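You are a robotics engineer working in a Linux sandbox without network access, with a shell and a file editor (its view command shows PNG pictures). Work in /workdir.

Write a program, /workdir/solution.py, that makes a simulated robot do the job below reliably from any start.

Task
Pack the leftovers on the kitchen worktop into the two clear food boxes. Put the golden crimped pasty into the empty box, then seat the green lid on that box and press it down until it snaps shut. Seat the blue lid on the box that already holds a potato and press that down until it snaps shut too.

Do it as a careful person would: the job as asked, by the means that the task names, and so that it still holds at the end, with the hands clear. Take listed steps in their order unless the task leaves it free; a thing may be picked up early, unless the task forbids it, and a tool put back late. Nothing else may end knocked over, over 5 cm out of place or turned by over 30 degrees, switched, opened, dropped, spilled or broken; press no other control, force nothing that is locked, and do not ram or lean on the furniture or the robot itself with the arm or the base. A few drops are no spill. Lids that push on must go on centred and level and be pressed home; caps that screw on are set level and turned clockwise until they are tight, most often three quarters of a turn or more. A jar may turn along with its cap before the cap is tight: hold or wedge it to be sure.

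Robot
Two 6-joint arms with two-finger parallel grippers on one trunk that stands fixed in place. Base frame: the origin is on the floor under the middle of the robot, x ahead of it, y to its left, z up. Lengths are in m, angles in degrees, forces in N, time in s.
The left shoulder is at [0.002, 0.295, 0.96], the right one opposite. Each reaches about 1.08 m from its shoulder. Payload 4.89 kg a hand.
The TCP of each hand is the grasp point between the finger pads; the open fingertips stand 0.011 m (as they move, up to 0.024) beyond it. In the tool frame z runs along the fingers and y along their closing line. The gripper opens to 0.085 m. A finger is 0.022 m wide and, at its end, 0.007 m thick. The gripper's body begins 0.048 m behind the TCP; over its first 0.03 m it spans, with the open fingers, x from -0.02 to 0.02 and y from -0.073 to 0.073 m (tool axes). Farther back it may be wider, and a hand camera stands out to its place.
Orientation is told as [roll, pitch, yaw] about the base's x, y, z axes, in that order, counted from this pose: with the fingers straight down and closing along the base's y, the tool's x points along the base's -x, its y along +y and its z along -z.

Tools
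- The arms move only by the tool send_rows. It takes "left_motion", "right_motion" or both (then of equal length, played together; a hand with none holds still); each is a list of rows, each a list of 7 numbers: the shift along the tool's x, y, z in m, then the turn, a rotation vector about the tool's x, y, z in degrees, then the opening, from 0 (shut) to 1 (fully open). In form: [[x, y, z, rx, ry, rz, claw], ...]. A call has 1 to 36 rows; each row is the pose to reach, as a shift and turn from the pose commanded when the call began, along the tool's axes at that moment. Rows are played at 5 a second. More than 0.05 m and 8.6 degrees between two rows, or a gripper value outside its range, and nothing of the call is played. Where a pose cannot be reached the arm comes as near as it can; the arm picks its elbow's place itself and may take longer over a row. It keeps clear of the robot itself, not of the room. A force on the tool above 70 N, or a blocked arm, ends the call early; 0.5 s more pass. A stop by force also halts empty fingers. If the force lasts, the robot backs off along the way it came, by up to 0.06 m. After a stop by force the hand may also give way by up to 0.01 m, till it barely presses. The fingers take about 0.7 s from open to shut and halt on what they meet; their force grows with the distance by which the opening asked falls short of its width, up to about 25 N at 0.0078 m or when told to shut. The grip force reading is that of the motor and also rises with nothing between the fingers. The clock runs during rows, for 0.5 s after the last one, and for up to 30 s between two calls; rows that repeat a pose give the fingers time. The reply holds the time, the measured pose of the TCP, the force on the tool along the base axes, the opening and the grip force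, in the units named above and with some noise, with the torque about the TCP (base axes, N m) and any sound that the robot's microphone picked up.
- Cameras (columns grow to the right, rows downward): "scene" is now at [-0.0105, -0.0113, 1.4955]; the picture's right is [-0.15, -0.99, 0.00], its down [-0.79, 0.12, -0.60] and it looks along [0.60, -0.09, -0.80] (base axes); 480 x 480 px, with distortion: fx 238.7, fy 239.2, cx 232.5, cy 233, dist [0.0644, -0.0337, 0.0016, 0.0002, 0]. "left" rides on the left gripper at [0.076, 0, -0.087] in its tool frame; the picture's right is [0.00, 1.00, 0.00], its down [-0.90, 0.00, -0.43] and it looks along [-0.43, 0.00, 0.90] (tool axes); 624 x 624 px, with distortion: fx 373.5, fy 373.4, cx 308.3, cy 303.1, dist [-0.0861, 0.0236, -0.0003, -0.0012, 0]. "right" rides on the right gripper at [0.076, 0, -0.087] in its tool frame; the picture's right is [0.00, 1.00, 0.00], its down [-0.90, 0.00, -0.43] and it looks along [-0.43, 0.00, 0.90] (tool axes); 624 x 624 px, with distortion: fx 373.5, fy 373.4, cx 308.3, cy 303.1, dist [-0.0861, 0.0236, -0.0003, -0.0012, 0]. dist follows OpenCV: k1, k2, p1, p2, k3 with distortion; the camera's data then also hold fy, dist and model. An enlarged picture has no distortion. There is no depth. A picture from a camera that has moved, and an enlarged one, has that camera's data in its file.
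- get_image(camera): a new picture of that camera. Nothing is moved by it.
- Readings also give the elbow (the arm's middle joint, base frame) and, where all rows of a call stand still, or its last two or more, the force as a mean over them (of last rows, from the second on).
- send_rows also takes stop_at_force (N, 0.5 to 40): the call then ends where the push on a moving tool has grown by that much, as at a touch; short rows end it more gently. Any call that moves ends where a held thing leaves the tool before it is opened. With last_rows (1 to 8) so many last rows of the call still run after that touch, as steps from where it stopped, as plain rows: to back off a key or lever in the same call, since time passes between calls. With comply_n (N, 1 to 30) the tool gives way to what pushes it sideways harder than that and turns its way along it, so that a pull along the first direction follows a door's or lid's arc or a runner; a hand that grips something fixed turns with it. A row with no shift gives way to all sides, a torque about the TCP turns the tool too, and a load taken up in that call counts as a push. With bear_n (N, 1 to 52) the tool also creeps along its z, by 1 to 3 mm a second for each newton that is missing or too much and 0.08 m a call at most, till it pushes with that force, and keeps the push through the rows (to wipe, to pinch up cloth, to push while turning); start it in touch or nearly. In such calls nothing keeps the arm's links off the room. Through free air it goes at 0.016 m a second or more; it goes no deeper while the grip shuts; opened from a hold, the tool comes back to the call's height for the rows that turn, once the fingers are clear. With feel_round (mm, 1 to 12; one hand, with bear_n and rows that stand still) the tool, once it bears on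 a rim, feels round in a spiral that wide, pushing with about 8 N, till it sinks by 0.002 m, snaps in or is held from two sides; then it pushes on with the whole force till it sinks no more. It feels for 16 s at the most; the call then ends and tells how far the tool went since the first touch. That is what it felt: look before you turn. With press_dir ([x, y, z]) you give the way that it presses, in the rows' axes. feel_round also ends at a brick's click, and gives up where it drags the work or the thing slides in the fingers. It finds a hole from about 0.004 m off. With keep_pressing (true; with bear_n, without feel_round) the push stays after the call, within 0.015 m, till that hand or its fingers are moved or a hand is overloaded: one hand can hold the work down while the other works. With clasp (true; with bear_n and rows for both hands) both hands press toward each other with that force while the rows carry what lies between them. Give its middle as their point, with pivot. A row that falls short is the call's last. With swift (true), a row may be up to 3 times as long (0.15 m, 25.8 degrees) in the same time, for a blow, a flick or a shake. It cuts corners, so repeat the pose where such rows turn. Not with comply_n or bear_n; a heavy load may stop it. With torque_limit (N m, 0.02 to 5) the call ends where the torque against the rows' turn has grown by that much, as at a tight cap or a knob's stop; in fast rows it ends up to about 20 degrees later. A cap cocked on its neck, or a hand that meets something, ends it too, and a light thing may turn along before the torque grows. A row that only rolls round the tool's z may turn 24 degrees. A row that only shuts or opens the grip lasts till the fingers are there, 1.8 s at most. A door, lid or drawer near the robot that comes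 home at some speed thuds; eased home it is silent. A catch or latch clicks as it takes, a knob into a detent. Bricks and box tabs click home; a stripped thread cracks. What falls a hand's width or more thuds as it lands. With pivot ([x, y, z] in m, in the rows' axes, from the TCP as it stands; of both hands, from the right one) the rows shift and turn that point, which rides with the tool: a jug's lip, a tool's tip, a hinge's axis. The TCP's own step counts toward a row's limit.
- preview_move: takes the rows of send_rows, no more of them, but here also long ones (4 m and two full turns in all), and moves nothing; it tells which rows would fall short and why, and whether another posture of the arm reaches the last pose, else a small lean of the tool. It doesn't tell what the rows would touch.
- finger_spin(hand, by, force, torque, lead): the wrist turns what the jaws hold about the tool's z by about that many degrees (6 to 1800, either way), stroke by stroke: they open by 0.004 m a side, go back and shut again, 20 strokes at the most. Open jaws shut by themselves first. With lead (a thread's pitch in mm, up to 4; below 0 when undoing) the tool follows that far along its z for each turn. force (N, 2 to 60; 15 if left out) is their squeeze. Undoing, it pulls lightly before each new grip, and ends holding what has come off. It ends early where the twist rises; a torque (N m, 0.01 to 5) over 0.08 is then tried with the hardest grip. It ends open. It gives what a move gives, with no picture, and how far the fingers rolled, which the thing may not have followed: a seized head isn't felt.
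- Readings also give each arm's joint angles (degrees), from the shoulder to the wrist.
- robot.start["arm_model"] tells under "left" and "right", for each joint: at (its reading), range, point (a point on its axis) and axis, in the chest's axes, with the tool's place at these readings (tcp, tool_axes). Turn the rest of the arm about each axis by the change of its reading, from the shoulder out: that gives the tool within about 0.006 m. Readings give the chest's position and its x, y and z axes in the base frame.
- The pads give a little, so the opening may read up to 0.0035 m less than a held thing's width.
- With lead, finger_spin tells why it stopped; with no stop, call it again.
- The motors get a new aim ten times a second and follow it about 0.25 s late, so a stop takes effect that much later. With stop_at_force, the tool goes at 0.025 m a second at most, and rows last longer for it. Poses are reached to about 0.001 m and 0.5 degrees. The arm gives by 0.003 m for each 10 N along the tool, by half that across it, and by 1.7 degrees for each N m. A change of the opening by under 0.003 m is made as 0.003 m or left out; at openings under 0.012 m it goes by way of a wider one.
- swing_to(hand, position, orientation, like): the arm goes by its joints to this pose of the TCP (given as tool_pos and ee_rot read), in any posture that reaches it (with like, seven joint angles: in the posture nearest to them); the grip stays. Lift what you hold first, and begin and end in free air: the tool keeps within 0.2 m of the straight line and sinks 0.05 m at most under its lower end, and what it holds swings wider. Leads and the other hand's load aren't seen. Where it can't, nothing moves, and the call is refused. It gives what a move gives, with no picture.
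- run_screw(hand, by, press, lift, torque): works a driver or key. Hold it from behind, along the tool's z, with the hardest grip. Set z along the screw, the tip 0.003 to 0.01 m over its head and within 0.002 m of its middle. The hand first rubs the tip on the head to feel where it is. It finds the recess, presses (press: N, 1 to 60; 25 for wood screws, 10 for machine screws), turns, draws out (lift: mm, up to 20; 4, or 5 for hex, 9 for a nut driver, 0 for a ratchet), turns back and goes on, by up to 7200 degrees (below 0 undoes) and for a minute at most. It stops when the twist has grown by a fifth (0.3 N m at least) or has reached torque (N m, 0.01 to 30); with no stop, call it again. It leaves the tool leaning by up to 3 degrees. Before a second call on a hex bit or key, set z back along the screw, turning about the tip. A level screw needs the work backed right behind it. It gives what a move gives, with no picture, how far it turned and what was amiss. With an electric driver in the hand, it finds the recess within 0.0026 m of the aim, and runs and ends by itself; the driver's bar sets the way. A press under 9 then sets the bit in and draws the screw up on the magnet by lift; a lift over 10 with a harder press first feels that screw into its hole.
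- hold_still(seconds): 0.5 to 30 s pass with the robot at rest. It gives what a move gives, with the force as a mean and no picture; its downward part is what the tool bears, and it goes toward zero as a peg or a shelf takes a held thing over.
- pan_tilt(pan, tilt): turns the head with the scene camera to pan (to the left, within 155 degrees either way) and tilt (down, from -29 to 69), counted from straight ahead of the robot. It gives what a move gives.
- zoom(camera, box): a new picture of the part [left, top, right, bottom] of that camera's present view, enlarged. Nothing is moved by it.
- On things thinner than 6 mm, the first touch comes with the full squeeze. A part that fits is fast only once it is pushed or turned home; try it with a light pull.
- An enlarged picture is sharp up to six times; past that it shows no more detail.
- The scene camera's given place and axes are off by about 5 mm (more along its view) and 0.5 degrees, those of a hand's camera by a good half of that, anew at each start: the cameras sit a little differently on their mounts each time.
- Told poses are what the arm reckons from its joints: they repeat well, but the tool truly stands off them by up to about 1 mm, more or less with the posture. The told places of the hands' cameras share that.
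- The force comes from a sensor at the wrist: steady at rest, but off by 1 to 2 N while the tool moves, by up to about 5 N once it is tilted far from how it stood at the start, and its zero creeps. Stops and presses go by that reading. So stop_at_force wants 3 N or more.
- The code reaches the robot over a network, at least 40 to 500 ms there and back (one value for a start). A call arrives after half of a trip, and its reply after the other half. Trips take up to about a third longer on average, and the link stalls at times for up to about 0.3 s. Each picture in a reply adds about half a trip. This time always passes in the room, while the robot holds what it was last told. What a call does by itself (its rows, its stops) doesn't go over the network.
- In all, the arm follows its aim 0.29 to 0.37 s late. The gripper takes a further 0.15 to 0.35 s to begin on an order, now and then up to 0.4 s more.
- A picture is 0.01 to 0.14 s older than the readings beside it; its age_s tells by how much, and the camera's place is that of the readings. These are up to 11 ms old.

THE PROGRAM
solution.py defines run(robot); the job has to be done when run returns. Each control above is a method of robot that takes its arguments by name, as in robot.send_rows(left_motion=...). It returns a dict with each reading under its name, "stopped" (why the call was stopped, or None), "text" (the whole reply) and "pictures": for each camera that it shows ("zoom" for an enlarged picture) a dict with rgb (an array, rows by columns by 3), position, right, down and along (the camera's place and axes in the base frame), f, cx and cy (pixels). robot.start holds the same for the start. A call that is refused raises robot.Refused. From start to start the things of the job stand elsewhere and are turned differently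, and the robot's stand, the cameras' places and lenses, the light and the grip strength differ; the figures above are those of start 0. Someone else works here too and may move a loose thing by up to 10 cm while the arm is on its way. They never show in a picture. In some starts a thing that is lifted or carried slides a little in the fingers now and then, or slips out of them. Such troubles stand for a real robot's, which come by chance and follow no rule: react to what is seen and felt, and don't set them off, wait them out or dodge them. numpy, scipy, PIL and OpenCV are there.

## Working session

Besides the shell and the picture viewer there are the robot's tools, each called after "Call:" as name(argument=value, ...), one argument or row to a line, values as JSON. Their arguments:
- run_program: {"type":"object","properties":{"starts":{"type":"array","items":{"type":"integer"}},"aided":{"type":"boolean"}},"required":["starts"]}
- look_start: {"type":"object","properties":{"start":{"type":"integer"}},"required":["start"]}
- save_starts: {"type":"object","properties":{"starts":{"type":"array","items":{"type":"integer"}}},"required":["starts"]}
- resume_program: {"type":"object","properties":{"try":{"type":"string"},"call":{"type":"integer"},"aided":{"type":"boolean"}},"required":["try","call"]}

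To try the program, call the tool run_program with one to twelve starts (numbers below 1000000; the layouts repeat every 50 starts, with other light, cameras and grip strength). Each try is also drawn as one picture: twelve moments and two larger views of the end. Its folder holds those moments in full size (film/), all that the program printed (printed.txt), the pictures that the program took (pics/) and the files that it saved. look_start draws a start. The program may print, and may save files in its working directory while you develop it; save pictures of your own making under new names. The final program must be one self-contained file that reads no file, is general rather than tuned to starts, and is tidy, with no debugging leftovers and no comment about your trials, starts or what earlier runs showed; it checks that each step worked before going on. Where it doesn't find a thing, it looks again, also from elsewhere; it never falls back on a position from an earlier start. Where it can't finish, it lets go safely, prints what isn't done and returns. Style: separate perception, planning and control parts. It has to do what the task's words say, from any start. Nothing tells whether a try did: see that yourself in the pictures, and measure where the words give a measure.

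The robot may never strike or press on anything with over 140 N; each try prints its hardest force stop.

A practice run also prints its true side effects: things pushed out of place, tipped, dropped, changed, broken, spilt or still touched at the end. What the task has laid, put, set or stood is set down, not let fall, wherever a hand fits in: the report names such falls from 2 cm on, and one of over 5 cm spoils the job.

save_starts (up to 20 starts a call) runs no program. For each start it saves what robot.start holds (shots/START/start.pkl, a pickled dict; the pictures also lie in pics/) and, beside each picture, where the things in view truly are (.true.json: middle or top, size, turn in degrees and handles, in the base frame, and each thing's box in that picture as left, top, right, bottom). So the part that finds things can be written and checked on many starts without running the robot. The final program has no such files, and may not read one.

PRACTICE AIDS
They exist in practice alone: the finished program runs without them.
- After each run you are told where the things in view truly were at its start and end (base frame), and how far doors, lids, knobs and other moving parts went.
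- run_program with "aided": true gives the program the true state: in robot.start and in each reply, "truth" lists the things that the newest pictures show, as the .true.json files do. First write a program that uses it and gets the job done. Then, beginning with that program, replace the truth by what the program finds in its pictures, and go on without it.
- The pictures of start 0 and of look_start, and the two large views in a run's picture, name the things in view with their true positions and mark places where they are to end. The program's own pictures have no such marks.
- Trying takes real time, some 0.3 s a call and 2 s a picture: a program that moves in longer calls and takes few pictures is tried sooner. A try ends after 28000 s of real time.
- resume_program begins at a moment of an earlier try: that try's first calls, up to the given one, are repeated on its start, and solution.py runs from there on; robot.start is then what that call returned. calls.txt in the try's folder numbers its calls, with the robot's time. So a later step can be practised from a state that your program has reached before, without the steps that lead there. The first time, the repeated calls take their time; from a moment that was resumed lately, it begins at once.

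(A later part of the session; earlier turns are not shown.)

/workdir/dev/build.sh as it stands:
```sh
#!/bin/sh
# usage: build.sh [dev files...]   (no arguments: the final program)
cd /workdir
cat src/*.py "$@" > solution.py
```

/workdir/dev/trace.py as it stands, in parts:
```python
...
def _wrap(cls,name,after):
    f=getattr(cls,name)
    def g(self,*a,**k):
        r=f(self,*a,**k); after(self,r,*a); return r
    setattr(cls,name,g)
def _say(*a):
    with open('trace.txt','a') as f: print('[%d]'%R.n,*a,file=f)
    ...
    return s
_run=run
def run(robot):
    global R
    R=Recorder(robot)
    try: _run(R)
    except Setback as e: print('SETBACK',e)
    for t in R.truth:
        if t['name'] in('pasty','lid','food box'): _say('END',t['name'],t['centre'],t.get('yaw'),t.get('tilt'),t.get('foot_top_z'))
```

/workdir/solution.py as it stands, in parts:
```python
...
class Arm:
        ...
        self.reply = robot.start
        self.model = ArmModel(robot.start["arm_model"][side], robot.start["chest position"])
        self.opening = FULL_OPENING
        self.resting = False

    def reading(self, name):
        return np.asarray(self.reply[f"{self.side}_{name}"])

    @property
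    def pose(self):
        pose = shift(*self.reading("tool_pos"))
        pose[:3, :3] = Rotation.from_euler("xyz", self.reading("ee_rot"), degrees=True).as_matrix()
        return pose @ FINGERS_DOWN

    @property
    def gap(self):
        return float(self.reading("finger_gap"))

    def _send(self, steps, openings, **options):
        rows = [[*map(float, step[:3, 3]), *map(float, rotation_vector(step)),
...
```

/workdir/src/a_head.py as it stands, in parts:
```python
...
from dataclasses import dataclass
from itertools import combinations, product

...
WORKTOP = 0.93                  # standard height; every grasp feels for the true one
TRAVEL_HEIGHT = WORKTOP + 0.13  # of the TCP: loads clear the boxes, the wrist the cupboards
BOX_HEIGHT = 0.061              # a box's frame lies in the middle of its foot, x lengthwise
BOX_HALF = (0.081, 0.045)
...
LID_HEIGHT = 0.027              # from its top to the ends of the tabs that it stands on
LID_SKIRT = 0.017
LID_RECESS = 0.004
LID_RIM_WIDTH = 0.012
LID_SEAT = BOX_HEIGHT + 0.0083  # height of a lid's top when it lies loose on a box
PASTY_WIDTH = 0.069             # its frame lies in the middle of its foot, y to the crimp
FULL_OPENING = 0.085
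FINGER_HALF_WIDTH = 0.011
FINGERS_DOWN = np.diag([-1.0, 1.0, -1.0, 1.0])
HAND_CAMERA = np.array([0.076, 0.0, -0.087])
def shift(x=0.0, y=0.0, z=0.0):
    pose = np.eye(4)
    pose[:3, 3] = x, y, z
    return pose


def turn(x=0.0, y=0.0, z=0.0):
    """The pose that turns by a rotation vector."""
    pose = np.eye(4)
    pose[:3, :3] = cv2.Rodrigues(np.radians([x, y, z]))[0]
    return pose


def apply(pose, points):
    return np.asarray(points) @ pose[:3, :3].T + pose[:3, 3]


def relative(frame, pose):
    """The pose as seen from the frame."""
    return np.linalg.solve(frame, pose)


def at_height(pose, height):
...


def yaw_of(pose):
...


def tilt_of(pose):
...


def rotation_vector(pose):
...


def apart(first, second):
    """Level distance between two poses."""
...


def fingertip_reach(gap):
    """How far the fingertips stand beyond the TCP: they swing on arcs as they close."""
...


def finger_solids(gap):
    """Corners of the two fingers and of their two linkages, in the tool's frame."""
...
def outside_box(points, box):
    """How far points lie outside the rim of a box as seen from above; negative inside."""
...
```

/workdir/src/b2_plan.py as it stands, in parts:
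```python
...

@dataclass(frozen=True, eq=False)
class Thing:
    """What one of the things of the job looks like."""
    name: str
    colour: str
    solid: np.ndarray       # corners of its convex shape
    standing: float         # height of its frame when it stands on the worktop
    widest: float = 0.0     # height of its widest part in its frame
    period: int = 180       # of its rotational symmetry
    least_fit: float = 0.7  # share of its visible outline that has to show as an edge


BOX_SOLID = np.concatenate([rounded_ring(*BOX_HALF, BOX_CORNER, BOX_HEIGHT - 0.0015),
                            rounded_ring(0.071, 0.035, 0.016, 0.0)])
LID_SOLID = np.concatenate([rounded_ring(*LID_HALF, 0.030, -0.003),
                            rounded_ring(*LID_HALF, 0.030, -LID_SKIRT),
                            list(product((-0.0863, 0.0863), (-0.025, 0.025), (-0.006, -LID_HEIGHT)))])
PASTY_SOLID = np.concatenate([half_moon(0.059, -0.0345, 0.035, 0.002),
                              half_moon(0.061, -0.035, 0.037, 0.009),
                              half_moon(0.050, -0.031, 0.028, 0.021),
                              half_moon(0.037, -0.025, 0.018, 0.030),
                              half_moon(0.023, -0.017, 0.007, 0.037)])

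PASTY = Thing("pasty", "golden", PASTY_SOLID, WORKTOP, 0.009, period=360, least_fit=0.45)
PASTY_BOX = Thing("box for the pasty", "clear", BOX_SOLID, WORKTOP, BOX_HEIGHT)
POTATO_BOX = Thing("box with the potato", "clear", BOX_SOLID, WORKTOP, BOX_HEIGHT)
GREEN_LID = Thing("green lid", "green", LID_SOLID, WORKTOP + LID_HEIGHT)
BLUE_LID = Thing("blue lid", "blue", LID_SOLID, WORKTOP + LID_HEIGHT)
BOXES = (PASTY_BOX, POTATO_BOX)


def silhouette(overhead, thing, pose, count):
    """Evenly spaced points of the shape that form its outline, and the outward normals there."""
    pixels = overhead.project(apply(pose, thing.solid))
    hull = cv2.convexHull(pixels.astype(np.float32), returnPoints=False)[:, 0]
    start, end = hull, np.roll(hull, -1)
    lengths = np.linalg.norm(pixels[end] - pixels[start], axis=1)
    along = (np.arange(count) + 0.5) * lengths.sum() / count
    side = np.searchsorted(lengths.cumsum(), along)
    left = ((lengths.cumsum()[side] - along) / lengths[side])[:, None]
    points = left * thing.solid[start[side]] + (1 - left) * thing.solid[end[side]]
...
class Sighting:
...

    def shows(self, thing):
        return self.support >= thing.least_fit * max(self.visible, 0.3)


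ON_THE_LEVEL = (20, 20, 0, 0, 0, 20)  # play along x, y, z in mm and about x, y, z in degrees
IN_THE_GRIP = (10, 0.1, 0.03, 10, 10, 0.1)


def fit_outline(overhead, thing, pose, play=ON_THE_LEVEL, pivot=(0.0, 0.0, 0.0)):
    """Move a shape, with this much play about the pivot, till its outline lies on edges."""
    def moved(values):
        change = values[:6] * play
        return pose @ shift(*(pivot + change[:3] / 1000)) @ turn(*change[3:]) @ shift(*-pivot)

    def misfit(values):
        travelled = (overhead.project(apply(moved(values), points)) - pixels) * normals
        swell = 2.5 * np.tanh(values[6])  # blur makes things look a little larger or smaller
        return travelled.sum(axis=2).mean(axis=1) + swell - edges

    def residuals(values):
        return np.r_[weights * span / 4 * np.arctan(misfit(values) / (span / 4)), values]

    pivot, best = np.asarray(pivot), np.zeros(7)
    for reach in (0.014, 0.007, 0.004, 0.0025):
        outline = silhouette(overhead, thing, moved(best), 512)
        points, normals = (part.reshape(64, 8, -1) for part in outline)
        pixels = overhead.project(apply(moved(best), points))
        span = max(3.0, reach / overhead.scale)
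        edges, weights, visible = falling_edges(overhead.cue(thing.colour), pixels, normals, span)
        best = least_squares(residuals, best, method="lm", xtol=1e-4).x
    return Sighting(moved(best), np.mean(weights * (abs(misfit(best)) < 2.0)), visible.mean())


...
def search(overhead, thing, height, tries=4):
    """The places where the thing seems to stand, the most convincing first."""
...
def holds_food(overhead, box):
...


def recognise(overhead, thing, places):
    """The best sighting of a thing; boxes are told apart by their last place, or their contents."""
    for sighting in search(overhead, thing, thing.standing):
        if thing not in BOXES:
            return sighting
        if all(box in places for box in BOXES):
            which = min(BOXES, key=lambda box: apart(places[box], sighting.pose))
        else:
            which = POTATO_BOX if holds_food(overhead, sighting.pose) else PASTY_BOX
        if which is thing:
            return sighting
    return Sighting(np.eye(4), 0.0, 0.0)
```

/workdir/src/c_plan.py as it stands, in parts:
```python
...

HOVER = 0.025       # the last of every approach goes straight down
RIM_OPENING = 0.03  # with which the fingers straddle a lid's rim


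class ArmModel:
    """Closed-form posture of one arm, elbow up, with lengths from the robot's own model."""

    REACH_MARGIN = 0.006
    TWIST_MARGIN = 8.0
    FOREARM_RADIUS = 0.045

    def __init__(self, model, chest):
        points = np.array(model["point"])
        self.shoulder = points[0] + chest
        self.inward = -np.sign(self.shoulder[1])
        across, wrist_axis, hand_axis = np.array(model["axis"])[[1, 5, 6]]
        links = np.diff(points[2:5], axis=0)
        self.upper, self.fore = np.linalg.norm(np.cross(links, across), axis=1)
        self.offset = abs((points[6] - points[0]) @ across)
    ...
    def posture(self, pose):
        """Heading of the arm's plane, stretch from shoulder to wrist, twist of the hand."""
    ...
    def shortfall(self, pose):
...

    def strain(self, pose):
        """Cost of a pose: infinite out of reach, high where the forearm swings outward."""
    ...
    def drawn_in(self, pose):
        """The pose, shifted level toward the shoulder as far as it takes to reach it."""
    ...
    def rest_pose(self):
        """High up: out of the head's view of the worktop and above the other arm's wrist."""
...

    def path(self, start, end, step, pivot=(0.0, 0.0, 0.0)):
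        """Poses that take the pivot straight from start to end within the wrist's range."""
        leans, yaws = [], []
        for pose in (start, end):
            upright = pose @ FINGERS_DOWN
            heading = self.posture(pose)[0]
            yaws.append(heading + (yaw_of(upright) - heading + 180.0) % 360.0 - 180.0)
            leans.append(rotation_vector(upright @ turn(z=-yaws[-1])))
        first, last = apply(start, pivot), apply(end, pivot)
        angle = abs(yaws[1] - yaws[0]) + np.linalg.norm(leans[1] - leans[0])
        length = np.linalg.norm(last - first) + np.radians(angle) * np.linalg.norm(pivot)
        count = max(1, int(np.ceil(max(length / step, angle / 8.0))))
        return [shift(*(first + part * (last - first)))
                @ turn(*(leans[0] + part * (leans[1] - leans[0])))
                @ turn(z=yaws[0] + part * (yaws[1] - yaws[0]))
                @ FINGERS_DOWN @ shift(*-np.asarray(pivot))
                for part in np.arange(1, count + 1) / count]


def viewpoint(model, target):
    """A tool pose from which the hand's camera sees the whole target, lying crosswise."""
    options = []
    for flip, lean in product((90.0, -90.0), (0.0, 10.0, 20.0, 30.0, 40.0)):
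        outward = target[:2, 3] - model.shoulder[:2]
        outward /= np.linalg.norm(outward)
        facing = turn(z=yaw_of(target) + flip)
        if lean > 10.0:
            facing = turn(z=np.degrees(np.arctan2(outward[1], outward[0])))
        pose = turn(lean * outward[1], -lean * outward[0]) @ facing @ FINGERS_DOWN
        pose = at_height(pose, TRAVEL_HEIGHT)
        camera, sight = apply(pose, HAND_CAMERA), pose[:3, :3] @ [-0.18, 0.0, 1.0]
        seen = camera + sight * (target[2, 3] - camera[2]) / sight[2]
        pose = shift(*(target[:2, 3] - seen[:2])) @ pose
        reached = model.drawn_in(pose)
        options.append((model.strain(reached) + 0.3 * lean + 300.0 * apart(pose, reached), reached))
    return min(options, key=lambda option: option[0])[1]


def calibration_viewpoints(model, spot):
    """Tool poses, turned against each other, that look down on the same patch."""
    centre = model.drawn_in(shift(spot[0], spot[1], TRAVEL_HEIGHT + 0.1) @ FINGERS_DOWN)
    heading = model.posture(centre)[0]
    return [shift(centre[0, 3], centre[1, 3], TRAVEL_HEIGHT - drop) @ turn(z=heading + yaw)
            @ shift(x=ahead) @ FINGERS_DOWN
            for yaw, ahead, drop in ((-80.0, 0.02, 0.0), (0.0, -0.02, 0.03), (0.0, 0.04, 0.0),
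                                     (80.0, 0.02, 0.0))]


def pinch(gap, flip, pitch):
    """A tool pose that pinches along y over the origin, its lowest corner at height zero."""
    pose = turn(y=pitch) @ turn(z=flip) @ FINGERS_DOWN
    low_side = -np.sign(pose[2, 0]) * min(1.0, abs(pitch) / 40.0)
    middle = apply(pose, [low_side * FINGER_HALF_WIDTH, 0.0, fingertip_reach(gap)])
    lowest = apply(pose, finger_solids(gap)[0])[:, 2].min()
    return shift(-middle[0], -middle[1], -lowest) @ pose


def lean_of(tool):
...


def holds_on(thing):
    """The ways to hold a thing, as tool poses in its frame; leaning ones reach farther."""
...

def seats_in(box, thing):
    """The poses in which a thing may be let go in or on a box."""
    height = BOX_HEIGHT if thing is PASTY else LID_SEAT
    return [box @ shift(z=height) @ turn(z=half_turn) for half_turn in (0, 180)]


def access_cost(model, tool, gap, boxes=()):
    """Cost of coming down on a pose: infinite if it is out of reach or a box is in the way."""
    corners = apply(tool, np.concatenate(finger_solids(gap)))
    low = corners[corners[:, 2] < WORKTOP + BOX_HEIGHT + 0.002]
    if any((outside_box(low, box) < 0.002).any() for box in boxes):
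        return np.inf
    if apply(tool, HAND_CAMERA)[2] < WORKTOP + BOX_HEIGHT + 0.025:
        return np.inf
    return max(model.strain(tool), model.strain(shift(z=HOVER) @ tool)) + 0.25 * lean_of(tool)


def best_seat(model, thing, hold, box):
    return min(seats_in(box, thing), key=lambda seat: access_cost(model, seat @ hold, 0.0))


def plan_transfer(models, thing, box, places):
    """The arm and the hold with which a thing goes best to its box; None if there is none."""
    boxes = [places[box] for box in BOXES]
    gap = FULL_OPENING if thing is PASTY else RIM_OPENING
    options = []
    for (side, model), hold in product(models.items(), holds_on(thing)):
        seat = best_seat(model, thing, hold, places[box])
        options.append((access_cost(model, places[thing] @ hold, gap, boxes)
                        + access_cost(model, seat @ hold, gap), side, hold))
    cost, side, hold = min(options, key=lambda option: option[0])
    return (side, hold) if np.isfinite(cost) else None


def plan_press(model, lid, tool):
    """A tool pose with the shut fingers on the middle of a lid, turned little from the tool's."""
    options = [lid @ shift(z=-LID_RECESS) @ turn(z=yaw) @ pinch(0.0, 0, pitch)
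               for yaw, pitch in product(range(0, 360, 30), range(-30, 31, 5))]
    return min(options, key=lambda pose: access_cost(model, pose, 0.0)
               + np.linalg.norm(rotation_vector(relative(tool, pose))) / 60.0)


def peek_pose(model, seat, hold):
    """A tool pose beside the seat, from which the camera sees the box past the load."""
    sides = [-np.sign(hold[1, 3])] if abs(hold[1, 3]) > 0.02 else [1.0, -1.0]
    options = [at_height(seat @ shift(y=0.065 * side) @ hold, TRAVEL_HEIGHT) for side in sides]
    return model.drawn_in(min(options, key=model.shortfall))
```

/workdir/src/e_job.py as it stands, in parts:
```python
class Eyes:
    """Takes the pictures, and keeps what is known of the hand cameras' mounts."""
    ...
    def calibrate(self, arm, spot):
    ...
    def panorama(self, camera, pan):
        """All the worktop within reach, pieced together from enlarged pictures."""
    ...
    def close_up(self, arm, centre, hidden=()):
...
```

View /workdir/runs/028_start13/film.png

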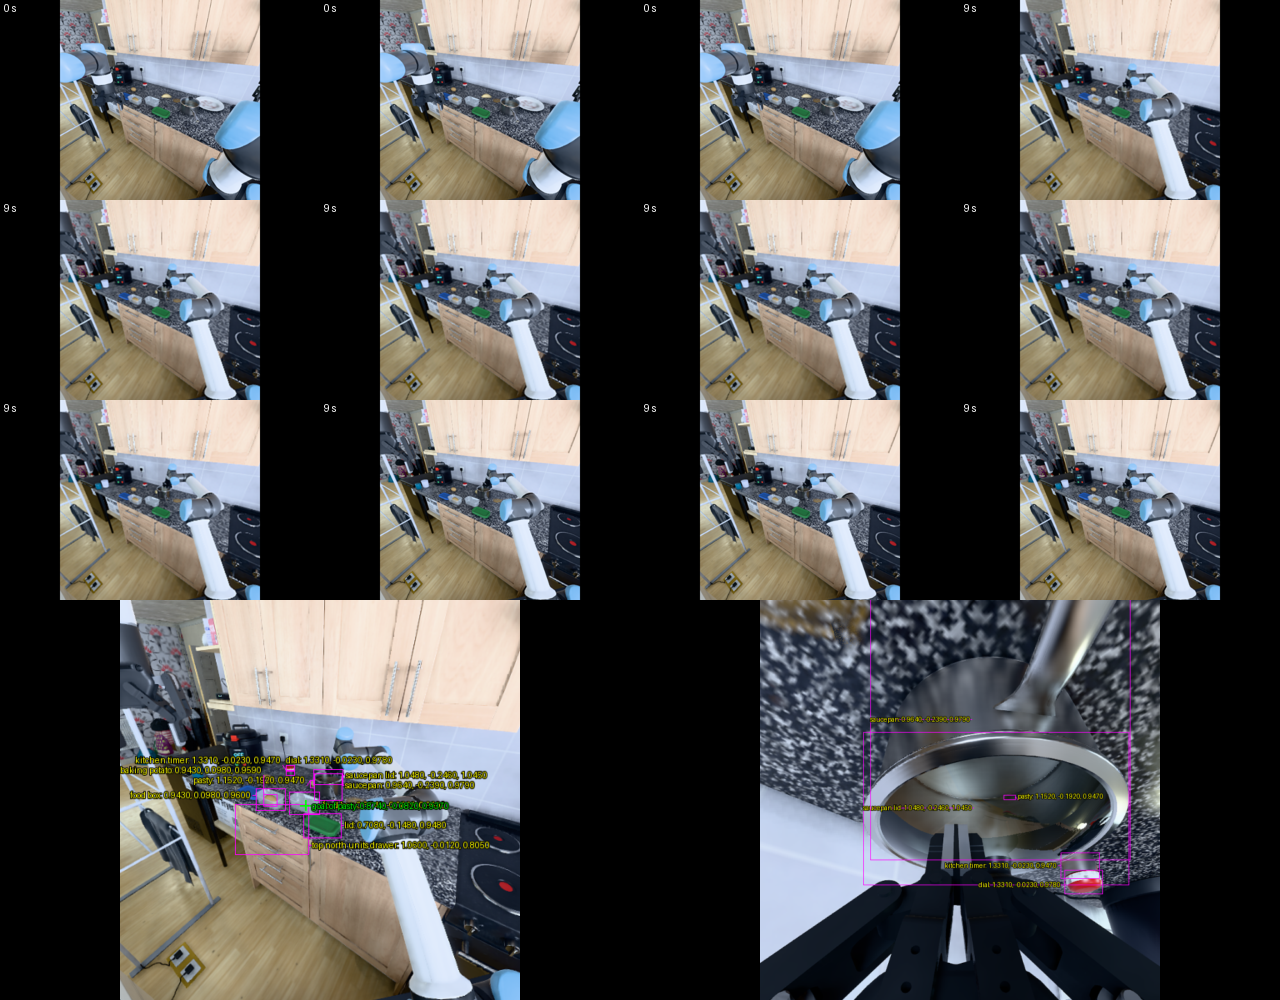

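```bash
cd /workdir
python3 - <<'EOF'
import re
def sub(f,a,b,n=1):
    s=open(f).read(); assert a in s,(f,a); open(f,'w').write(s.replace(a,b) if n==0 else s.replace(a,b,n))
f='src/b2_plan.py'
sub(f,'''    standing: float         # height of its frame when it stands on the worktop
    widest: float = 0.0     # height of its widest part in its frame
    period: int = 180       # of its rotational symmetry
    least_fit: float = 0.7  # share of its visible outline that has to show as an edge
''','''    levels: tuple           # heights at which its frame may lie, the usual one first
    widest: float = 0.0     # height of its widest part in its frame
    period: int = 180       # of its rotational symmetry
    ragged: float = 0.0     # how far its edge strays from that shape
''')
sub(f,'''PASTY = Thing("pasty", "golden", PASTY_SOLID, WORKTOP, 0.009, period=360, least_fit=0.45)
PASTY_BOX = Thing("box for the pasty", "clear", BOX_SOLID, WORKTOP, BOX_HEIGHT)
POTATO_BOX = Thing("box with the potato", "clear", BOX_SOLID, WORKTOP, BOX_HEIGHT)
GREEN_LID = Thing("green lid", "green", LID_SOLID, WORKTOP + LID_HEIGHT)
BLUE_LID = Thing("blue lid", "blue", LID_SOLID, WORKTOP + LID_HEIGHT)
''','''PASTY_LEVELS = (WORKTOP, WORKTOP + 0.017)               # on its foot, on its back
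LID_LEVELS = (WORKTOP + LID_HEIGHT, WORKTOP + LID_SEAT)  # on the worktop, on a box

PASTY = Thing("pasty", "golden", PASTY_SOLID, PASTY_LEVELS, 0.009, period=360, ragged=0.002)
PASTY_BOX = Thing("box for the pasty", "clear", BOX_SOLID, (WORKTOP,), BOX_HEIGHT)
POTATO_BOX = Thing("box with the potato", "clear", BOX_SOLID, (WORKTOP,), BOX_HEIGHT)
GREEN_LID = Thing("green lid", "green", LID_SOLID, LID_LEVELS)
BLUE_LID = Thing("blue lid", "blue", LID_SOLID, LID_LEVELS)
''')
sub(f,'''    def shows(self, thing):
        return self.support >= thing.least_fit * max(self.visible, 0.3)
''','''    @property
    def convincing(self):
        return self.support >= 0.66 * max(self.visible, 0.25)
''')
sub(f,'''IN_THE_GRIP = (10, 0.1, 0.03, 10, 10, 0.1)
''','''HELD_BY_THE_RIM = (10, 0.1, 0.03, 10, 10, 0.1)
HELD_ACROSS = (10, 0.1, 0.03, 0.1, 10, 0.1)
''')
sub(f,'''    return Sighting(moved(best), np.mean(weights * (abs(misfit(best)) < 2.0)), visible.mean())
''','''    on_edge = abs(misfit(best)) < max(2.0, thing.ragged / overhead.scale)
    return Sighting(moved(best), np.mean(weights * on_edge), visible.mean())
''')
s=open(f).read(); s=s[:s.index('def recognise')]+'''def recognise(overhead, thing, level, places):
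    """The best sighting of a thing; boxes are told apart by their last place, or their contents."""
    for sighting in search(overhead, thing, level):
        if thing not in BOXES:
            return sighting
        if all(box in places for box in BOXES):
            which = min(BOXES, key=lambda box: apart(places[box], sighting.pose))
        else:
            which = POTATO_BOX if holds_food(overhead, sighting.pose) else PASTY_BOX
        if which is thing:
            return sighting
    return Sighting(np.eye(4), 0.0, 0.0)


'''
open(f,'w').write(s)

f='src/c_plan.py'
sub(f,'''HOVER = 0.025       # the last of every approach goes straight down
RIM_OPENING = 0.03  # with which the fingers straddle a lid's rim
''','''HOVER = 0.025        # the last of every approach goes straight down
RIM_OPENING = 0.03   # with which the fingers straddle a lid's rim
FORK_OPENING = 0.04  # with which they push the pasty along
''')
sub(f,"    FOREARM_RADIUS = 0.045\n","")
sub(f,'''    def path(self''','''    def above(self, spot):
        """An easy pose at the travel height over a spot, or as near to it as the arm gets."""
        pose = self.drawn_in(shift(spot[0], spot[1], TRAVEL_HEIGHT + 0.1) @ FINGERS_DOWN)
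        return at_height(pose, TRAVEL_HEIGHT) @ turn(z=-self.posture(pose)[0])

    def path(self''')
s=open(f).read()
i,j=s.index('    def path(self'),s.index('def viewpoint')
s=s[:i]+'''    def path(self, start, end, step):
        """Poses on the straight line from start to end that stay within the wrist's range."""
        leans, yaws = [], []
        for pose in (start, end):
            upright = pose @ FINGERS_DOWN
            heading = self.posture(pose)[0]
            yaws.append(heading + (yaw_of(upright) - heading + 180.0) % 360.0 - 180.0)
            leans.append(rotation_vector(upright @ turn(z=-yaws[-1])))
        way = end[:3, 3] - start[:3, 3]
        angle = abs(yaws[1] - yaws[0]) + np.linalg.norm(leans[1] - leans[0])
        count = max(1, int(np.ceil(max(np.linalg.norm(way) / step, angle / min(8.0, 1000 * step)))))
        return [shift(*(start[:3, 3] + part * way))
                @ turn(*(leans[0] + part * (leans[1] - leans[0])))
                @ turn(z=yaws[0] + part * (yaws[1] - yaws[0])) @ FINGERS_DOWN
                for part in np.arange(1, count + 1) / count]


'''+s[j:]
i,j=s.index('def calibration_viewpoints'),s.index('def pinch')
s=s[:i]+'''def calibration_viewpoints(model, spot):
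    """Tool poses, turned against each other, that look down on the same patch."""
    return [model.above(spot) @ turn(z=yaw) @ shift(x=back, z=drop)
            for yaw, back, drop in ((80.0, -0.02, 0.0), (0.0, 0.02, 0.03), (0.0, -0.04, 0.0),
                                    (-80.0, -0.02, 0.0))]


'''+s[j:]
s=s[:s.index('def seats_in')]+'''def access_cost(model, tool, gap, boxes=()):
    """Cost of coming down on a pose: infinite if it is out of reach or a box is in the way."""
    corners = apply(tool, np.concatenate(finger_solids(gap)))
    low = corners[corners[:, 2] < WORKTOP + BOX_HEIGHT + 0.002]
    if any((outside_box(low, box) < 0.002).any() for box in boxes):
        return np.inf
    if apply(tool, HAND_CAMERA)[2] < WORKTOP + BOX_HEIGHT + 0.025:
        return np.inf
    return max(model.strain(tool), model.strain(shift(z=HOVER) @ tool)) + 0.25 * lean_of(tool)


def hooked(seat, hold, aside, roll, depth):
    """The tool's pose with a lid tipped about its held side, that deep over the box's rim."""
    side = np.sign(hold[1, 3])
    hinge = shift(0.0, side * BOX_HALF[1], -LID_SKIRT)
    lift = BOX_HEIGHT + LID_SKIRT - LID_SEAT - depth
    return seat @ shift(0.0, side * aside, lift) @ hinge @ turn(x=-side * roll) @ relative(hinge, hold)


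def best_seat(model, thing, hold, box):
    """The cost and the pose of the easier of the two ways round to let a thing go at a box."""
    options = []
    for half_turn in (0, 180):
        seat = box @ shift(z=BOX_HEIGHT if thing is PASTY else LID_SEAT) @ turn(z=half_turn)
        tools = [seat @ hold] if thing is PASTY else [hooked(seat, hold, 0.008, 9.0, 0.003),
                                                      hooked(seat, hold, -0.005, 0.0, 0.003)]
        options.append((max(access_cost(model, tool, 0.0) for tool in tools), seat))
    return min(options, key=lambda option: option[0])


@dataclass
class Transfer:
    cost: float
    side: str
    hold: np.ndarray


def plan_transfer(models, thing, box, places):
    """The arm and the hold with which a thing goes best to its box."""
    on_worktop = places[thing][2, 3] < WORKTOP + BOX_HEIGHT
    boxes = [places[other] for other in BOXES if on_worktop]
    gap = FULL_OPENING if thing is PASTY else RIM_OPENING
    options = []
    for (side, model), hold in product(models.items(), holds_on(thing)):
        cost = access_cost(model, places[thing] @ hold, gap, boxes)
        if np.isfinite(cost):
            cost += best_seat(model, thing, hold, places[box])[0]
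        options.append(Transfer(cost, side, hold))
    return min(options, key=lambda option: option.cost)


@dataclass
class Stroke:
    cost: float
    side: str
    start: np.ndarray
    end: np.ndarray


def plan_stroke(models, places):
    """How to push a pasty that lies too far away, or too near a box, to where it can be gripped."""
    pasty, boxes = places[PASTY], [places[box] for box in BOXES]
    others = [pose for thing, pose in places.items() if thing is not PASTY]
    corners = apply(pasty, PASTY.solid)

    def room(way):
        return min(outside_box(corners + way, other).min() for other in others)

    options = [Stroke(np.inf, "", pasty, pasty)]
    for heading, distance in product(range(0, 360, 15), (0.03, 0.06, 0.09)):
        frame = shift(*pasty[:2, 3], WORKTOP + 0.004) @ turn(z=heading)
        way = distance * frame[:3, 0]
        if room(way) < 0.01 or min(room(way / 4), room(way / 2)) < min(0.005, room(0.0) - 0.001):
            continue
        then = plan_transfer(models, PASTY, PASTY_BOX, {**places, PASTY: shift(*way) @ pasty})
        if np.isinf(then.cost):
            continue
        ahead, _, up = apply(np.linalg.inv(frame), corners).T
        for (side, model), flip, pitch in product(models.items(), (0, 180), range(-20, 46, 5)):
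            behind = np.max(up * np.tan(np.radians(pitch)) - ahead) + FINGER_HALF_WIDTH + 0.006
            start = frame @ shift(x=-behind) @ pinch(FORK_OPENING, flip, pitch)
            cost = max(access_cost(model, shift(*part * way) @ start, FORK_OPENING, boxes)
                       for part in (0.0, 0.5, 1.0))
            end = shift(*(distance + 0.012) * frame[:3, 0]) @ start
            options.append(Stroke(cost + then.cost + 30.0 * distance, side, start, end))
    return min(options, key=lambda option: option.cost)


def plan_press(model, lid, tool):
    """A tool pose with the shut fingers on the middle of a lid, turned little from the tool's."""
    options = [lid @ shift(z=-LID_RECESS) @ turn(z=yaw) @ pinch(0.0, 0, pitch)
               for yaw, pitch in product(range(0, 360, 15), range(-30, 31, 5))]
    return min(options, key=lambda pose: access_cost(model, pose, 0.0)
               + np.linalg.norm(rotation_vector(relative(tool, pose))) / 60.0)


def peek_pose(model, thing, seat, hold):
    """A tool pose from which the camera sees the box past the load; a lid has to keep aside."""
    if thing is PASTY:
        return shift(z=HOVER) @ seat @ hold
    aside = shift(y=-0.065 * np.sign(hold[1, 3]))
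    return model.drawn_in(at_height(seat @ aside @ hold, TRAVEL_HEIGHT))


'''
open(f,'w').write(s)
EOF
cat > src/d_arm.py <<'EOF'
# ======================================================================================
# Control
# ======================================================================================

class Setback(Exception):
    """A step did not turn out as planned and has to be begun anew."""


class Arm:
    """Moves one hand; every call starts from the pose that was last measured."""

    TOUCH_FORCE = 3.0

    def __init__(self, robot, side):
        self.robot, self.side = robot, side
        self.reply = robot.start
        self.model = ArmModel(robot.start["arm_model"][side], robot.start["chest position"])
        self.opening = FULL_OPENING

    def reading(self, name):
        return np.asarray(self.reply[f"{self.side}_{name}"])

    @property
    def pose(self):
        pose = shift(*self.reading("tool_pos"))
        pose[:3, :3] = Rotation.from_euler("xyz", self.reading("ee_rot"), degrees=True).as_matrix()
        return pose @ FINGERS_DOWN

    @property
    def gap(self):
        return float(self.reading("finger_gap"))

    @property
    def holding(self):
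        return self.reading("grasp_force") > 1.5 and self.gap > LID_RIM_WIDTH / 2

    @property
    def raised(self):
        return self.pose[2, 3] > TRAVEL_HEIGHT + 0.05

    def height_over(self, pose):
        return self.pose[2, 3] - pose[2, 3]

    def _send(self, steps, openings, **options):
        rows = [[*map(float, step[:3, 3]), *map(float, rotation_vector(step)),
                 float(np.clip(opening / FULL_OPENING, 0.0, 1.0))]
                for step, opening in zip(steps, openings)]
        self.reply = self.robot.send_rows(**{f"{self.side}_motion": rows}, **options)
        return self.reply["stopped"]

    def follow(self, poses, **options):
        """Play the poses; returns why the robot stopped early, or None."""
        origin = self.pose
        for first in range(0, len(poses), 36):
            part = poses[first:first + 36]
            stopped = self._send([relative(origin, pose) for pose in part],
                                 [self.opening] * len(part), **options)
            if stopped:
                return stopped
            if "out of reach" in self.reply["text"]:
                return "a pose was out of reach"
            origin = part[-1]
        return None

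    def move(self, *waypoints, step=0.04):
        """Go by the waypoints and come to rest at the last."""
        poses = [self.pose]
        for waypoint in waypoints:
            poses += self.model.path(poses[-1], waypoint, step)
        stopped = self.follow(poses[1:] + poses[-1:])
        if stopped:
            raise Setback(stopped)

    def settle(self, goal):
        """Go a short way and correct what the joints' friction leaves undone."""
        for _ in range(3):
            self.move(goal, step=0.01)
            if np.linalg.norm(goal[:3, 3] - self.pose[:3, 3]) < 0.0004:
                break

    def rise(self):
        self.move(shift(z=HOVER) @ self.pose, step=0.005)

    def travel(self, goal, step=0.04, height=TRAVEL_HEIGHT):
        """Go up to the height, across, and down to the goal."""
        start, end = (self.model.drawn_in(at_height(pose, height)) for pose in (self.pose, goal))
        across = map(self.model.drawn_in, self.model.path(start, end, 0.95 * step))
        self.move(start, *across, goal, step=step)

    def feel(self, goal, step=0.0015):
        """Creep toward the goal; True if something stopped the hand, twice at one place."""
        touched_at = None
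        for _ in range(8):
            poses = self.model.path(self.pose, goal, step)
            stopped = self.follow(poses, stop_at_force=self.TOUCH_FORCE)
            if not stopped:
                return False
            if "as much as was asked" not in stopped:
                raise Setback(stopped)
            if touched_at is not None and abs(self.height_over(touched_at)) < 0.0006:
                return True
            touched_at, step = self.pose, min(step, 0.001)
        return True

    def grip(self, *openings):
        """Drive the fingers through the openings while the arm holds still."""
        openings = openings + openings[-1:] * 2
        self.opening = openings[-1]
        self._send([np.eye(4)] * len(openings), openings)

    def press(self, limit):
        """Press down harder and harder, up to the limit; True as soon as something snaps."""
        rest = self.reading("wrist_force")[2]
        for _ in range(15):
            step = relative(self.pose, shift(z=-0.001) @ self.pose)
            stopped = self._send([step, step @ step, step @ step @ step], [self.opening] * 3)
            if "snap" in (self.reply.get("heard") or ""):
                return True
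            if stopped or self.reading("wrist_force")[2] - rest > limit:
                break
        return False


EOF
python3 - <<'EOF'
s=open('/workdir/src/e_job.py').read()
s=s[:s.index('@dataclass\nclass Load')]+'''@dataclass
class Load:
    thing: Thing
    first_hold: np.ndarray  # the tool's pose in the thing's frame when it gripped
    hold: np.ndarray        # the same after any slide in the fingers


class Packer:
    """The steps of the job. One arm works at a time while the other rests."""

    ATTEMPTS = 8
    PRESS_LIMIT = 52.0
    PASTY_GRIP = 4.0  # enough to carry it, too little to dent it

    def __init__(self, robot):
        self.troubles = (Setback, robot.Refused)
        self.arms = {side: Arm(robot, side) for side in ("left", "right")}
        self.models = {side: arm.model for side, arm in self.arms.items()}
        self.arm = self.arms["right"]
        self.eyes = Eyes(robot)
        self.places = {}
        self.homes = {}
        self.hub = None  # the middle of the things: by way of it the hands miss taller clutter
        self.load = None

    # ---- taking turns

    def park(self, arm):
        rest = arm.model.rest_pose()
        if not arm.raised and self.hub is not None:
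            arm.travel(arm.model.above(self.hub))
            arm.travel(rest)
        elif abs(arm.height_over(rest)) + apart(arm.pose, rest) > 0.01:
            arm.move(rest)

    def use(self, side):
        """Make this the working arm."""
        if self.arm.side != side:
            self.park(self.arm)
        self.arm = self.arms[side]
        if self.arm.raised:
            self.arm.travel(self.arm.model.above(self.hub))
        if side not in self.eyes.mounts:
            self.eyes.calibrate(self.arm, self.hub)

    def choose_arm(self, thing, box):
        transfer = plan_transfer(self.models, thing, box, self.places)
        upright = self.places[thing] @ FINGERS_DOWN
        nearest = min(self.models, key=lambda side: self.models[side].shortfall(upright))
        self.use(transfer.side if np.isfinite(transfer.cost) else nearest)

    # ---- looking

    def survey(self, *things):
        """Find things from afar, from further places as long as one of them is doubtful."""
        for arm in self.arms.values():
            self.park(arm)
        best = {thing: Sighting(np.eye(4), 0.0, 0.0) for thing in things}
        for camera, pan in (("scene", 0), ("left", 0), ("right", 0), ("scene", 30), ("scene", -30)):
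            doubtful = [thing for thing in things if best[thing].support < 0.76]
            if not doubtful:
                break
            overhead = self.eyes.panorama(camera, pan)
            for thing in doubtful:
                sighting = recognise(overhead, thing, thing.levels[0], self.places)
                if sighting.support > best[thing].support:
                    best[thing] = sighting
        for thing, sighting in best.items():
            if sighting.support < 0.5:
                raise Setback(f"the {thing.name} is not to be seen")
        self.places.update({thing: sighting.pose for thing, sighting in best.items()})
        self.hub = np.mean([pose[:2, 3] for pose in self.places.values()], axis=0)

    def inspect(self, thing):
        """Measure a thing from close above, following it if it has been moved."""
        for _ in range(4):
            expected = self.places[thing]
            target = expected @ shift(z=thing.widest)
            self.use(self.arm.side)
            self.arm.travel(viewpoint(self.arm.model, target))
            if self.arm.opening < FULL_OPENING:
                self.arm.grip(FULL_OPENING)
            overhead = self.eyes.close_up(self.arm, target[:3, 3])
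            sighting = max((recognise(overhead, thing, level, self.places) for level in thing.levels),
                           key=lambda sighting: sighting.support)
            if not sighting.convincing:
                self.survey(thing)
                continue
            self.places[thing] = sighting.pose
            if sighting.visible > 0.9 or apart(sighting.pose, expected) < 0.003:
                return overhead
        raise Setback(f"the {thing.name} could not be measured")

    def check_load(self):
        """Measure how the load lies in the fingers, and return its pose."""
        arm, load = self.arm, self.load
        expected = arm.pose @ np.linalg.inv(load.first_hold)
        overhead = self.eyes.close_up(arm, apply(expected, (0.0, 0.0, load.thing.widest)))
        pinched = apply(load.first_hold, (0.0, 0.0, fingertip_reach(arm.gap) - 0.002))
        play = HELD_ACROSS if load.thing is PASTY else HELD_BY_THE_RIM
        sighting = fit_outline(overhead, load.thing, expected, play, pinched)
        if not arm.holding or not sighting.convincing:
            raise Setback(f"the {load.thing.name} has slipped")
        slide = relative(expected, sighting.pose)
        noticeable = abs(slide[0, 3]) > 0.002 or tilt_of(slide) > 2.0
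        load.hold = relative(sighting.pose, arm.pose) if noticeable else load.first_hold
        return sighting.pose

    def pasty_is_packed(self):
        overhead = self.inspect(PASTY_BOX)
        return holds_food(overhead, self.places[PASTY_BOX])

    # ---- carrying

    def pick_up(self, thing, box):
        """Measure a thing and lift it in a hold that suits its box."""
        for _ in range(4):
            self.inspect(thing)
            transfer = plan_transfer({self.arm.side: self.arm.model}, thing, box, self.places)
            if np.isfinite(transfer.cost):
                break
            transfer = plan_transfer(self.models, thing, box, self.places)
            if np.isfinite(transfer.cost):
                self.use(transfer.side)
            elif thing is PASTY:
                self.push_pasty()
        else:
            raise Setback(f"the {thing.name} cannot be gripped where it lies")
        place = self.places[thing]
        if place[2, 3] < WORKTOP + BOX_HEIGHT or thing not in self.homes:
            self.homes[thing] = place
        grasp = place @ transfer.hold
        if thing is PASTY:
            place, grasp = at_height(place, WORKTOP), at_height(place, WORKTOP) @ transfer.hold
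            self.grip_pasty(grasp)
        else:
            self.grip_lid(grasp)
        hold = relative(self.places[thing], at_height(grasp, self.arm.pose[2, 3]))
        self.load = Load(thing, hold, hold)
        self.arm.rise()
        if apart(self.check_load(), place) > 0.012:
            raise Setback(f"the {thing.name} hangs off centre")

    def push_pasty(self):
        stroke = plan_stroke(self.models, self.places)
        if np.isinf(stroke.cost):
            raise Setback("the pasty can neither be gripped nor pushed where it lies")
        self.use(stroke.side)
        arm = self.arm
        arm.opening = FORK_OPENING
        arm.travel(shift(z=HOVER) @ stroke.start)
        if arm.feel(stroke.start):
            raise Setback("there is no room behind the pasty")
        arm.feel(stroke.end, step=0.003)
        arm.move(arm.model.path(arm.pose, stroke.start, 0.006)[0])
        arm.rise()
        self.places[PASTY] = shift(*arm.pose[:2, 3] - stroke.start[:2, 3]) @ self.places[PASTY]

    def touch_down(self, grasp, opening, width, clearance):
        """Feel for the ground under a grasp, and stand so that the closing fingers clear it."""
        arm = self.arm
        contact = grasp @ shift(z=fingertip_reach(width) - fingertip_reach(opening))
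        arm.opening = opening
        arm.travel(arm.model.drawn_in(shift(z=HOVER + 0.015) @ contact))
        if not arm.feel(shift(z=HOVER) @ contact):
            arm.feel(shift(z=-0.008) @ contact)
        error = arm.height_over(contact)
        if not -0.005 < error < 0.002:
            raise Setback("the fingers did not come down where they should")
        arm.settle(shift(z=error + clearance) @ grasp)

    def grip_pasty(self, grasp):
        arm = self.arm
        self.touch_down(grasp, FULL_OPENING, PASTY_WIDTH, 0.0006)
        arm.grip(0.081, 0.0775, 0.074)
        for opening in PASTY_WIDTH - np.arange(0.002, 0.012, 0.001):
            arm.grip(opening + 0.004)  # the fingers make no step of less than 3 mm
            arm.grip(opening)
            if arm.reading("grasp_force") >= self.PASTY_GRIP:
                return
        raise Setback("the fingers missed the pasty")

    def grip_lid(self, grasp):
        self.touch_down(grasp, RIM_OPENING, LID_RIM_WIDTH, 0.0001)
        self.arm.grip(*np.linspace(RIM_OPENING, 0.0, 10)[1:])
        if abs(self.arm.gap - LID_RIM_WIDTH) > 0.002:
            raise Setback("the fingers missed the lid's rim")

    def bring_over(self, box):
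        """Carry the load to its box, look at both once more, and return the seat."""
        arm, load = self.arm, self.load
        for _ in range(4):
            expected = self.places[box]
            cost, seat = best_seat(arm.model, load.thing, load.first_hold, expected)
            if np.isinf(cost):
                break
            peek = peek_pose(arm.model, load.thing, seat, load.first_hold)
            arm.travel(peek, step=0.02, height=peek[2, 3])
            carried = apply(self.check_load(), load.thing.solid)
            overhead = self.eyes.close_up(arm, apply(expected, (0.0, 0.0, BOX_HEIGHT)), [carried])
            sighting = fit_outline(overhead, box, expected)
            if sighting.convincing and apart(sighting.pose, expected) < 0.002:
                return seat
            sighting = recognise(overhead, box, WORKTOP, self.places)
            if not sighting.convincing:
                break
            self.places[box] = sighting.pose
        raise Setback(f"the {box.name} is no longer where it was")

    def release(self):
        """Open just enough to let go, and draw the fingers up."""
        arm = self.arm
        if self.load:
            lying = arm.pose @ np.linalg.inv(self.load.hold)
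            level = min(self.load.thing.levels, key=lambda level: abs(level - lying[2, 3]))
            self.places[self.load.thing] = shift(*lying[:2, 3], level) @ turn(z=yaw_of(lying))
        self.load = None
        if arm.gap < RIM_OPENING:
            arm.grip(*arm.gap + np.array([0.004, 0.008, 0.012]))
        else:
            arm.grip(*[arm.gap + 0.003] * 5)
        if arm.pose[2, 3] < TRAVEL_HEIGHT - HOVER:
            arm.rise()

    def let_go_safely(self):
        """Set down what is still held where it was taken from, and free the fingers."""
        arm, load = self.arm, self.load
        if load and arm.holding:
            tool = self.homes[load.thing] @ load.first_hold
            arm.travel(shift(z=HOVER) @ tool, step=0.015)
            arm.feel(tool)
        self.release()

    # ---- the steps

    def find_things(self):
        self.survey(PASTY, PASTY_BOX, POTATO_BOX, GREEN_LID, BLUE_LID)

    def pack_pasty(self):
        """The fingers do not fit into the box beside the pasty, so they go down to its rim."""
        self.choose_arm(PASTY, PASTY_BOX)
        if self.pasty_is_packed():
            return
        self.pick_up(PASTY, PASTY_BOX)
        arm = self.arm
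        seat = self.bring_over(PASTY_BOX)
        carried = arm.pose @ np.linalg.inv(self.load.hold)
        over = shift(*seat[:2, 3] - carried[:2, 3]) @ arm.pose
        tips = apply(over, finger_solids(arm.gap)[0])[:, 2].min()
        at_rim = shift(z=WORKTOP + BOX_HEIGHT - tips) @ over
        arm.move(over, shift(z=0.012) @ at_rim, step=0.005)
        arm.feel(shift(z=-0.002) @ at_rim)
        if arm.height_over(at_rim) > 0.006:
            raise Setback("the pasty does not go into the box")
        self.release()
        if not self.pasty_is_packed():
            raise Setback("the pasty is not in the box")

    def seat_lid(self, lid, box):
        """Hook the held side over the rim, nudge the box square with it, and lower it level."""
        arm = self.arm
        seat = self.bring_over(box)
        arm.move(hooked(seat, self.load.hold, 0.008, 0.0, -0.022), step=0.015)
        self.check_load()
        pose = partial(hooked, seat, self.load.hold)
        arm.settle(pose(0.008, 9.0, -0.012))
        if arm.feel(pose(0.008, 9.0, 0.003)):
            raise Setback(f"the {lid.name} caught on the rim")
        arm.move(pose(-0.005, 9.0, 0.003), pose(-0.0042, 9.0, 0.003), pose(-0.0042, 8.0, 0.007),
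                 pose(-0.0042, 3.0, 0.007), step=0.002)
        if tilt_of(self.check_load()) > 6.0:
            raise Setback(f"the {lid.name} jams")
        seated = seat @ shift(y=-0.0042 * np.sign(self.load.hold[1, 3])) @ self.load.hold
        arm.move(shift(z=0.002) @ seated, step=0.002)
        arm.feel(shift(z=-0.004) @ seated)
        if abs(arm.height_over(seated)) > 0.002 or tilt_of(self.check_load()) > 3.0:
            raise Setback(f"the {lid.name} does not lie level")
        self.release()

    def press_lid(self, lid):
        self.inspect(lid)
        arm = self.arm
        press = plan_press(arm.model, self.places[lid], arm.pose)
        arm.grip(0.0)
        arm.travel(shift(z=0.015) @ press)
        if not arm.feel(shift(z=-0.005) @ press) or arm.height_over(press) > 0.002:
            raise Setback(f"the {lid.name} is not seated")
        snapped = arm.press(self.PRESS_LIMIT)
        arm.move(shift(z=HOVER) @ press, step=0.005)
        if not snapped:
            raise Setback(f"the {lid.name} did not snap")

    def close_box(self, lid, box):
        self.choose_arm(lid, box)
        if outside_box(apply(self.places[lid], lid.solid), self.places[box]).min() > 0.005:
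            self.inspect(box)
        self.pick_up(lid, box)
        self.seat_lid(lid, box)
        self.press_lid(lid)

    def withdraw(self):
        self.park(self.arm)

    def attempt(self, step):
        """Do a step, beginning it anew after each setback; True once it has worked."""
        upset = self.load is not None
        for _ in range(self.ATTEMPTS):
            try:
                if upset:
                    self.let_go_safely()
                step()
                return True
            except self.troubles as trouble:
                print("Setback:", trouble)
                upset = True
        return False


def run(robot):
    packer = Packer(robot)
    steps = [("find the things", packer.find_things),
             ("put the pasty into the empty box", packer.pack_pasty),
             ("shut that box with the green lid", partial(packer.close_box, GREEN_LID, PASTY_BOX)),
             ("shut the other with the blue lid", partial(packer.close_box, BLUE_LID, POTATO_BOX))]
    while steps and packer.attempt(steps[0][1]):
        steps.pop(0)
    if not packer.attempt(packer.withdraw):
        steps.append(("take the hands clear", packer.withdraw))
    for name, _ in steps:
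        print("Not done:", name)
'''
open('/workdir/src/e_job.py','w').write(s)
s=open('/workdir/src/a_head.py').read().replace("from itertools","from functools import partial\nfrom itertools"); open('/workdir/src/a_head.py','w').write(s)
s=open('/workdir/dev/trace.py').read()
s=s.replace("_run=run\n","""_run=run
_print=print
def print(*a,**k):
    _print(*a,**k)
    if 'file' not in k: _say('PRINT',*a)
for _n in('pack_pasty','push_pasty','pick_up','seat_lid','press_lid','let_go_safely'):
    _wrap(Packer,_n,lambda s,r,*a,_n=_n:_say('DONE',_n,s.arm.side,'lean %.0f'%lean_of(s.arm.pose)))
""")
open('/workdir/dev/trace.py','w').write(s)
EOF
cat dev/t10.py; dev/build.sh dev/rec.py dev/trace.py; python3 -m pyflakes solution.py 2>&1 | head
```

```text
from load import *
from util import truth,room
for s in range(35):
    st=pickle.load(open(f'shots/{s}/start.pkl','rb')); T=truth(s)
    ms=[ArmModel(st['arm_model'][k],st['chest position']) for k in('left','right')]
    pa=[true_pose(t) for t in T if t['name']=='pasty']; bs=[true_pose(t) for t in T if t['name']=='food box']
    if not pa or len(bs)<2: print(s,'missing'); continue
    pa=pa[0]; o,A=room(s)
    def need(roll):
        for p in range(0,61,5):
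            for sg,fl,m,r in product((1,-1),(0,180),ms,roll):
                g=pa@pinch(.07,fl,sg*p,r)
                if np.isfinite(m.strain(g)) and np.isfinite(m.strain(shift(z=.04)@g)): return p
    pts=apply(pa,[[x,y,0] for x in(-.02,0,.02) for y in(-.073,.073)])
    def d_box(b):
        q=abs(apply(np.linalg.inv(b),pts)[:,:2])-[.055,.019]; return (np.linalg.norm(q.clip(0),axis=1)-.026).min()
    dt=np.linalg.norm(pts[:,:2]-(o+A@[.37,.17]),axis=1).min()-.03; dp=np.linalg.norm(pts[:,:2]-(o+A@[.19,.22]),axis=1).min()-.035
    dpan=np.linalg.norm(bs[0][:2,3]-(o+A@[.18,-.54]))-.09
    print(s,pa[:2,3],'pitch',need([0]),need([-8,0,8]),'clear box %.3f %.3f timer %.3f potato %.3f | box-pan %.2f'%(d_box(bs[0]),d_box(bs[1]),dt,dp,dpan))
python3.13: No module named pyflakes
```

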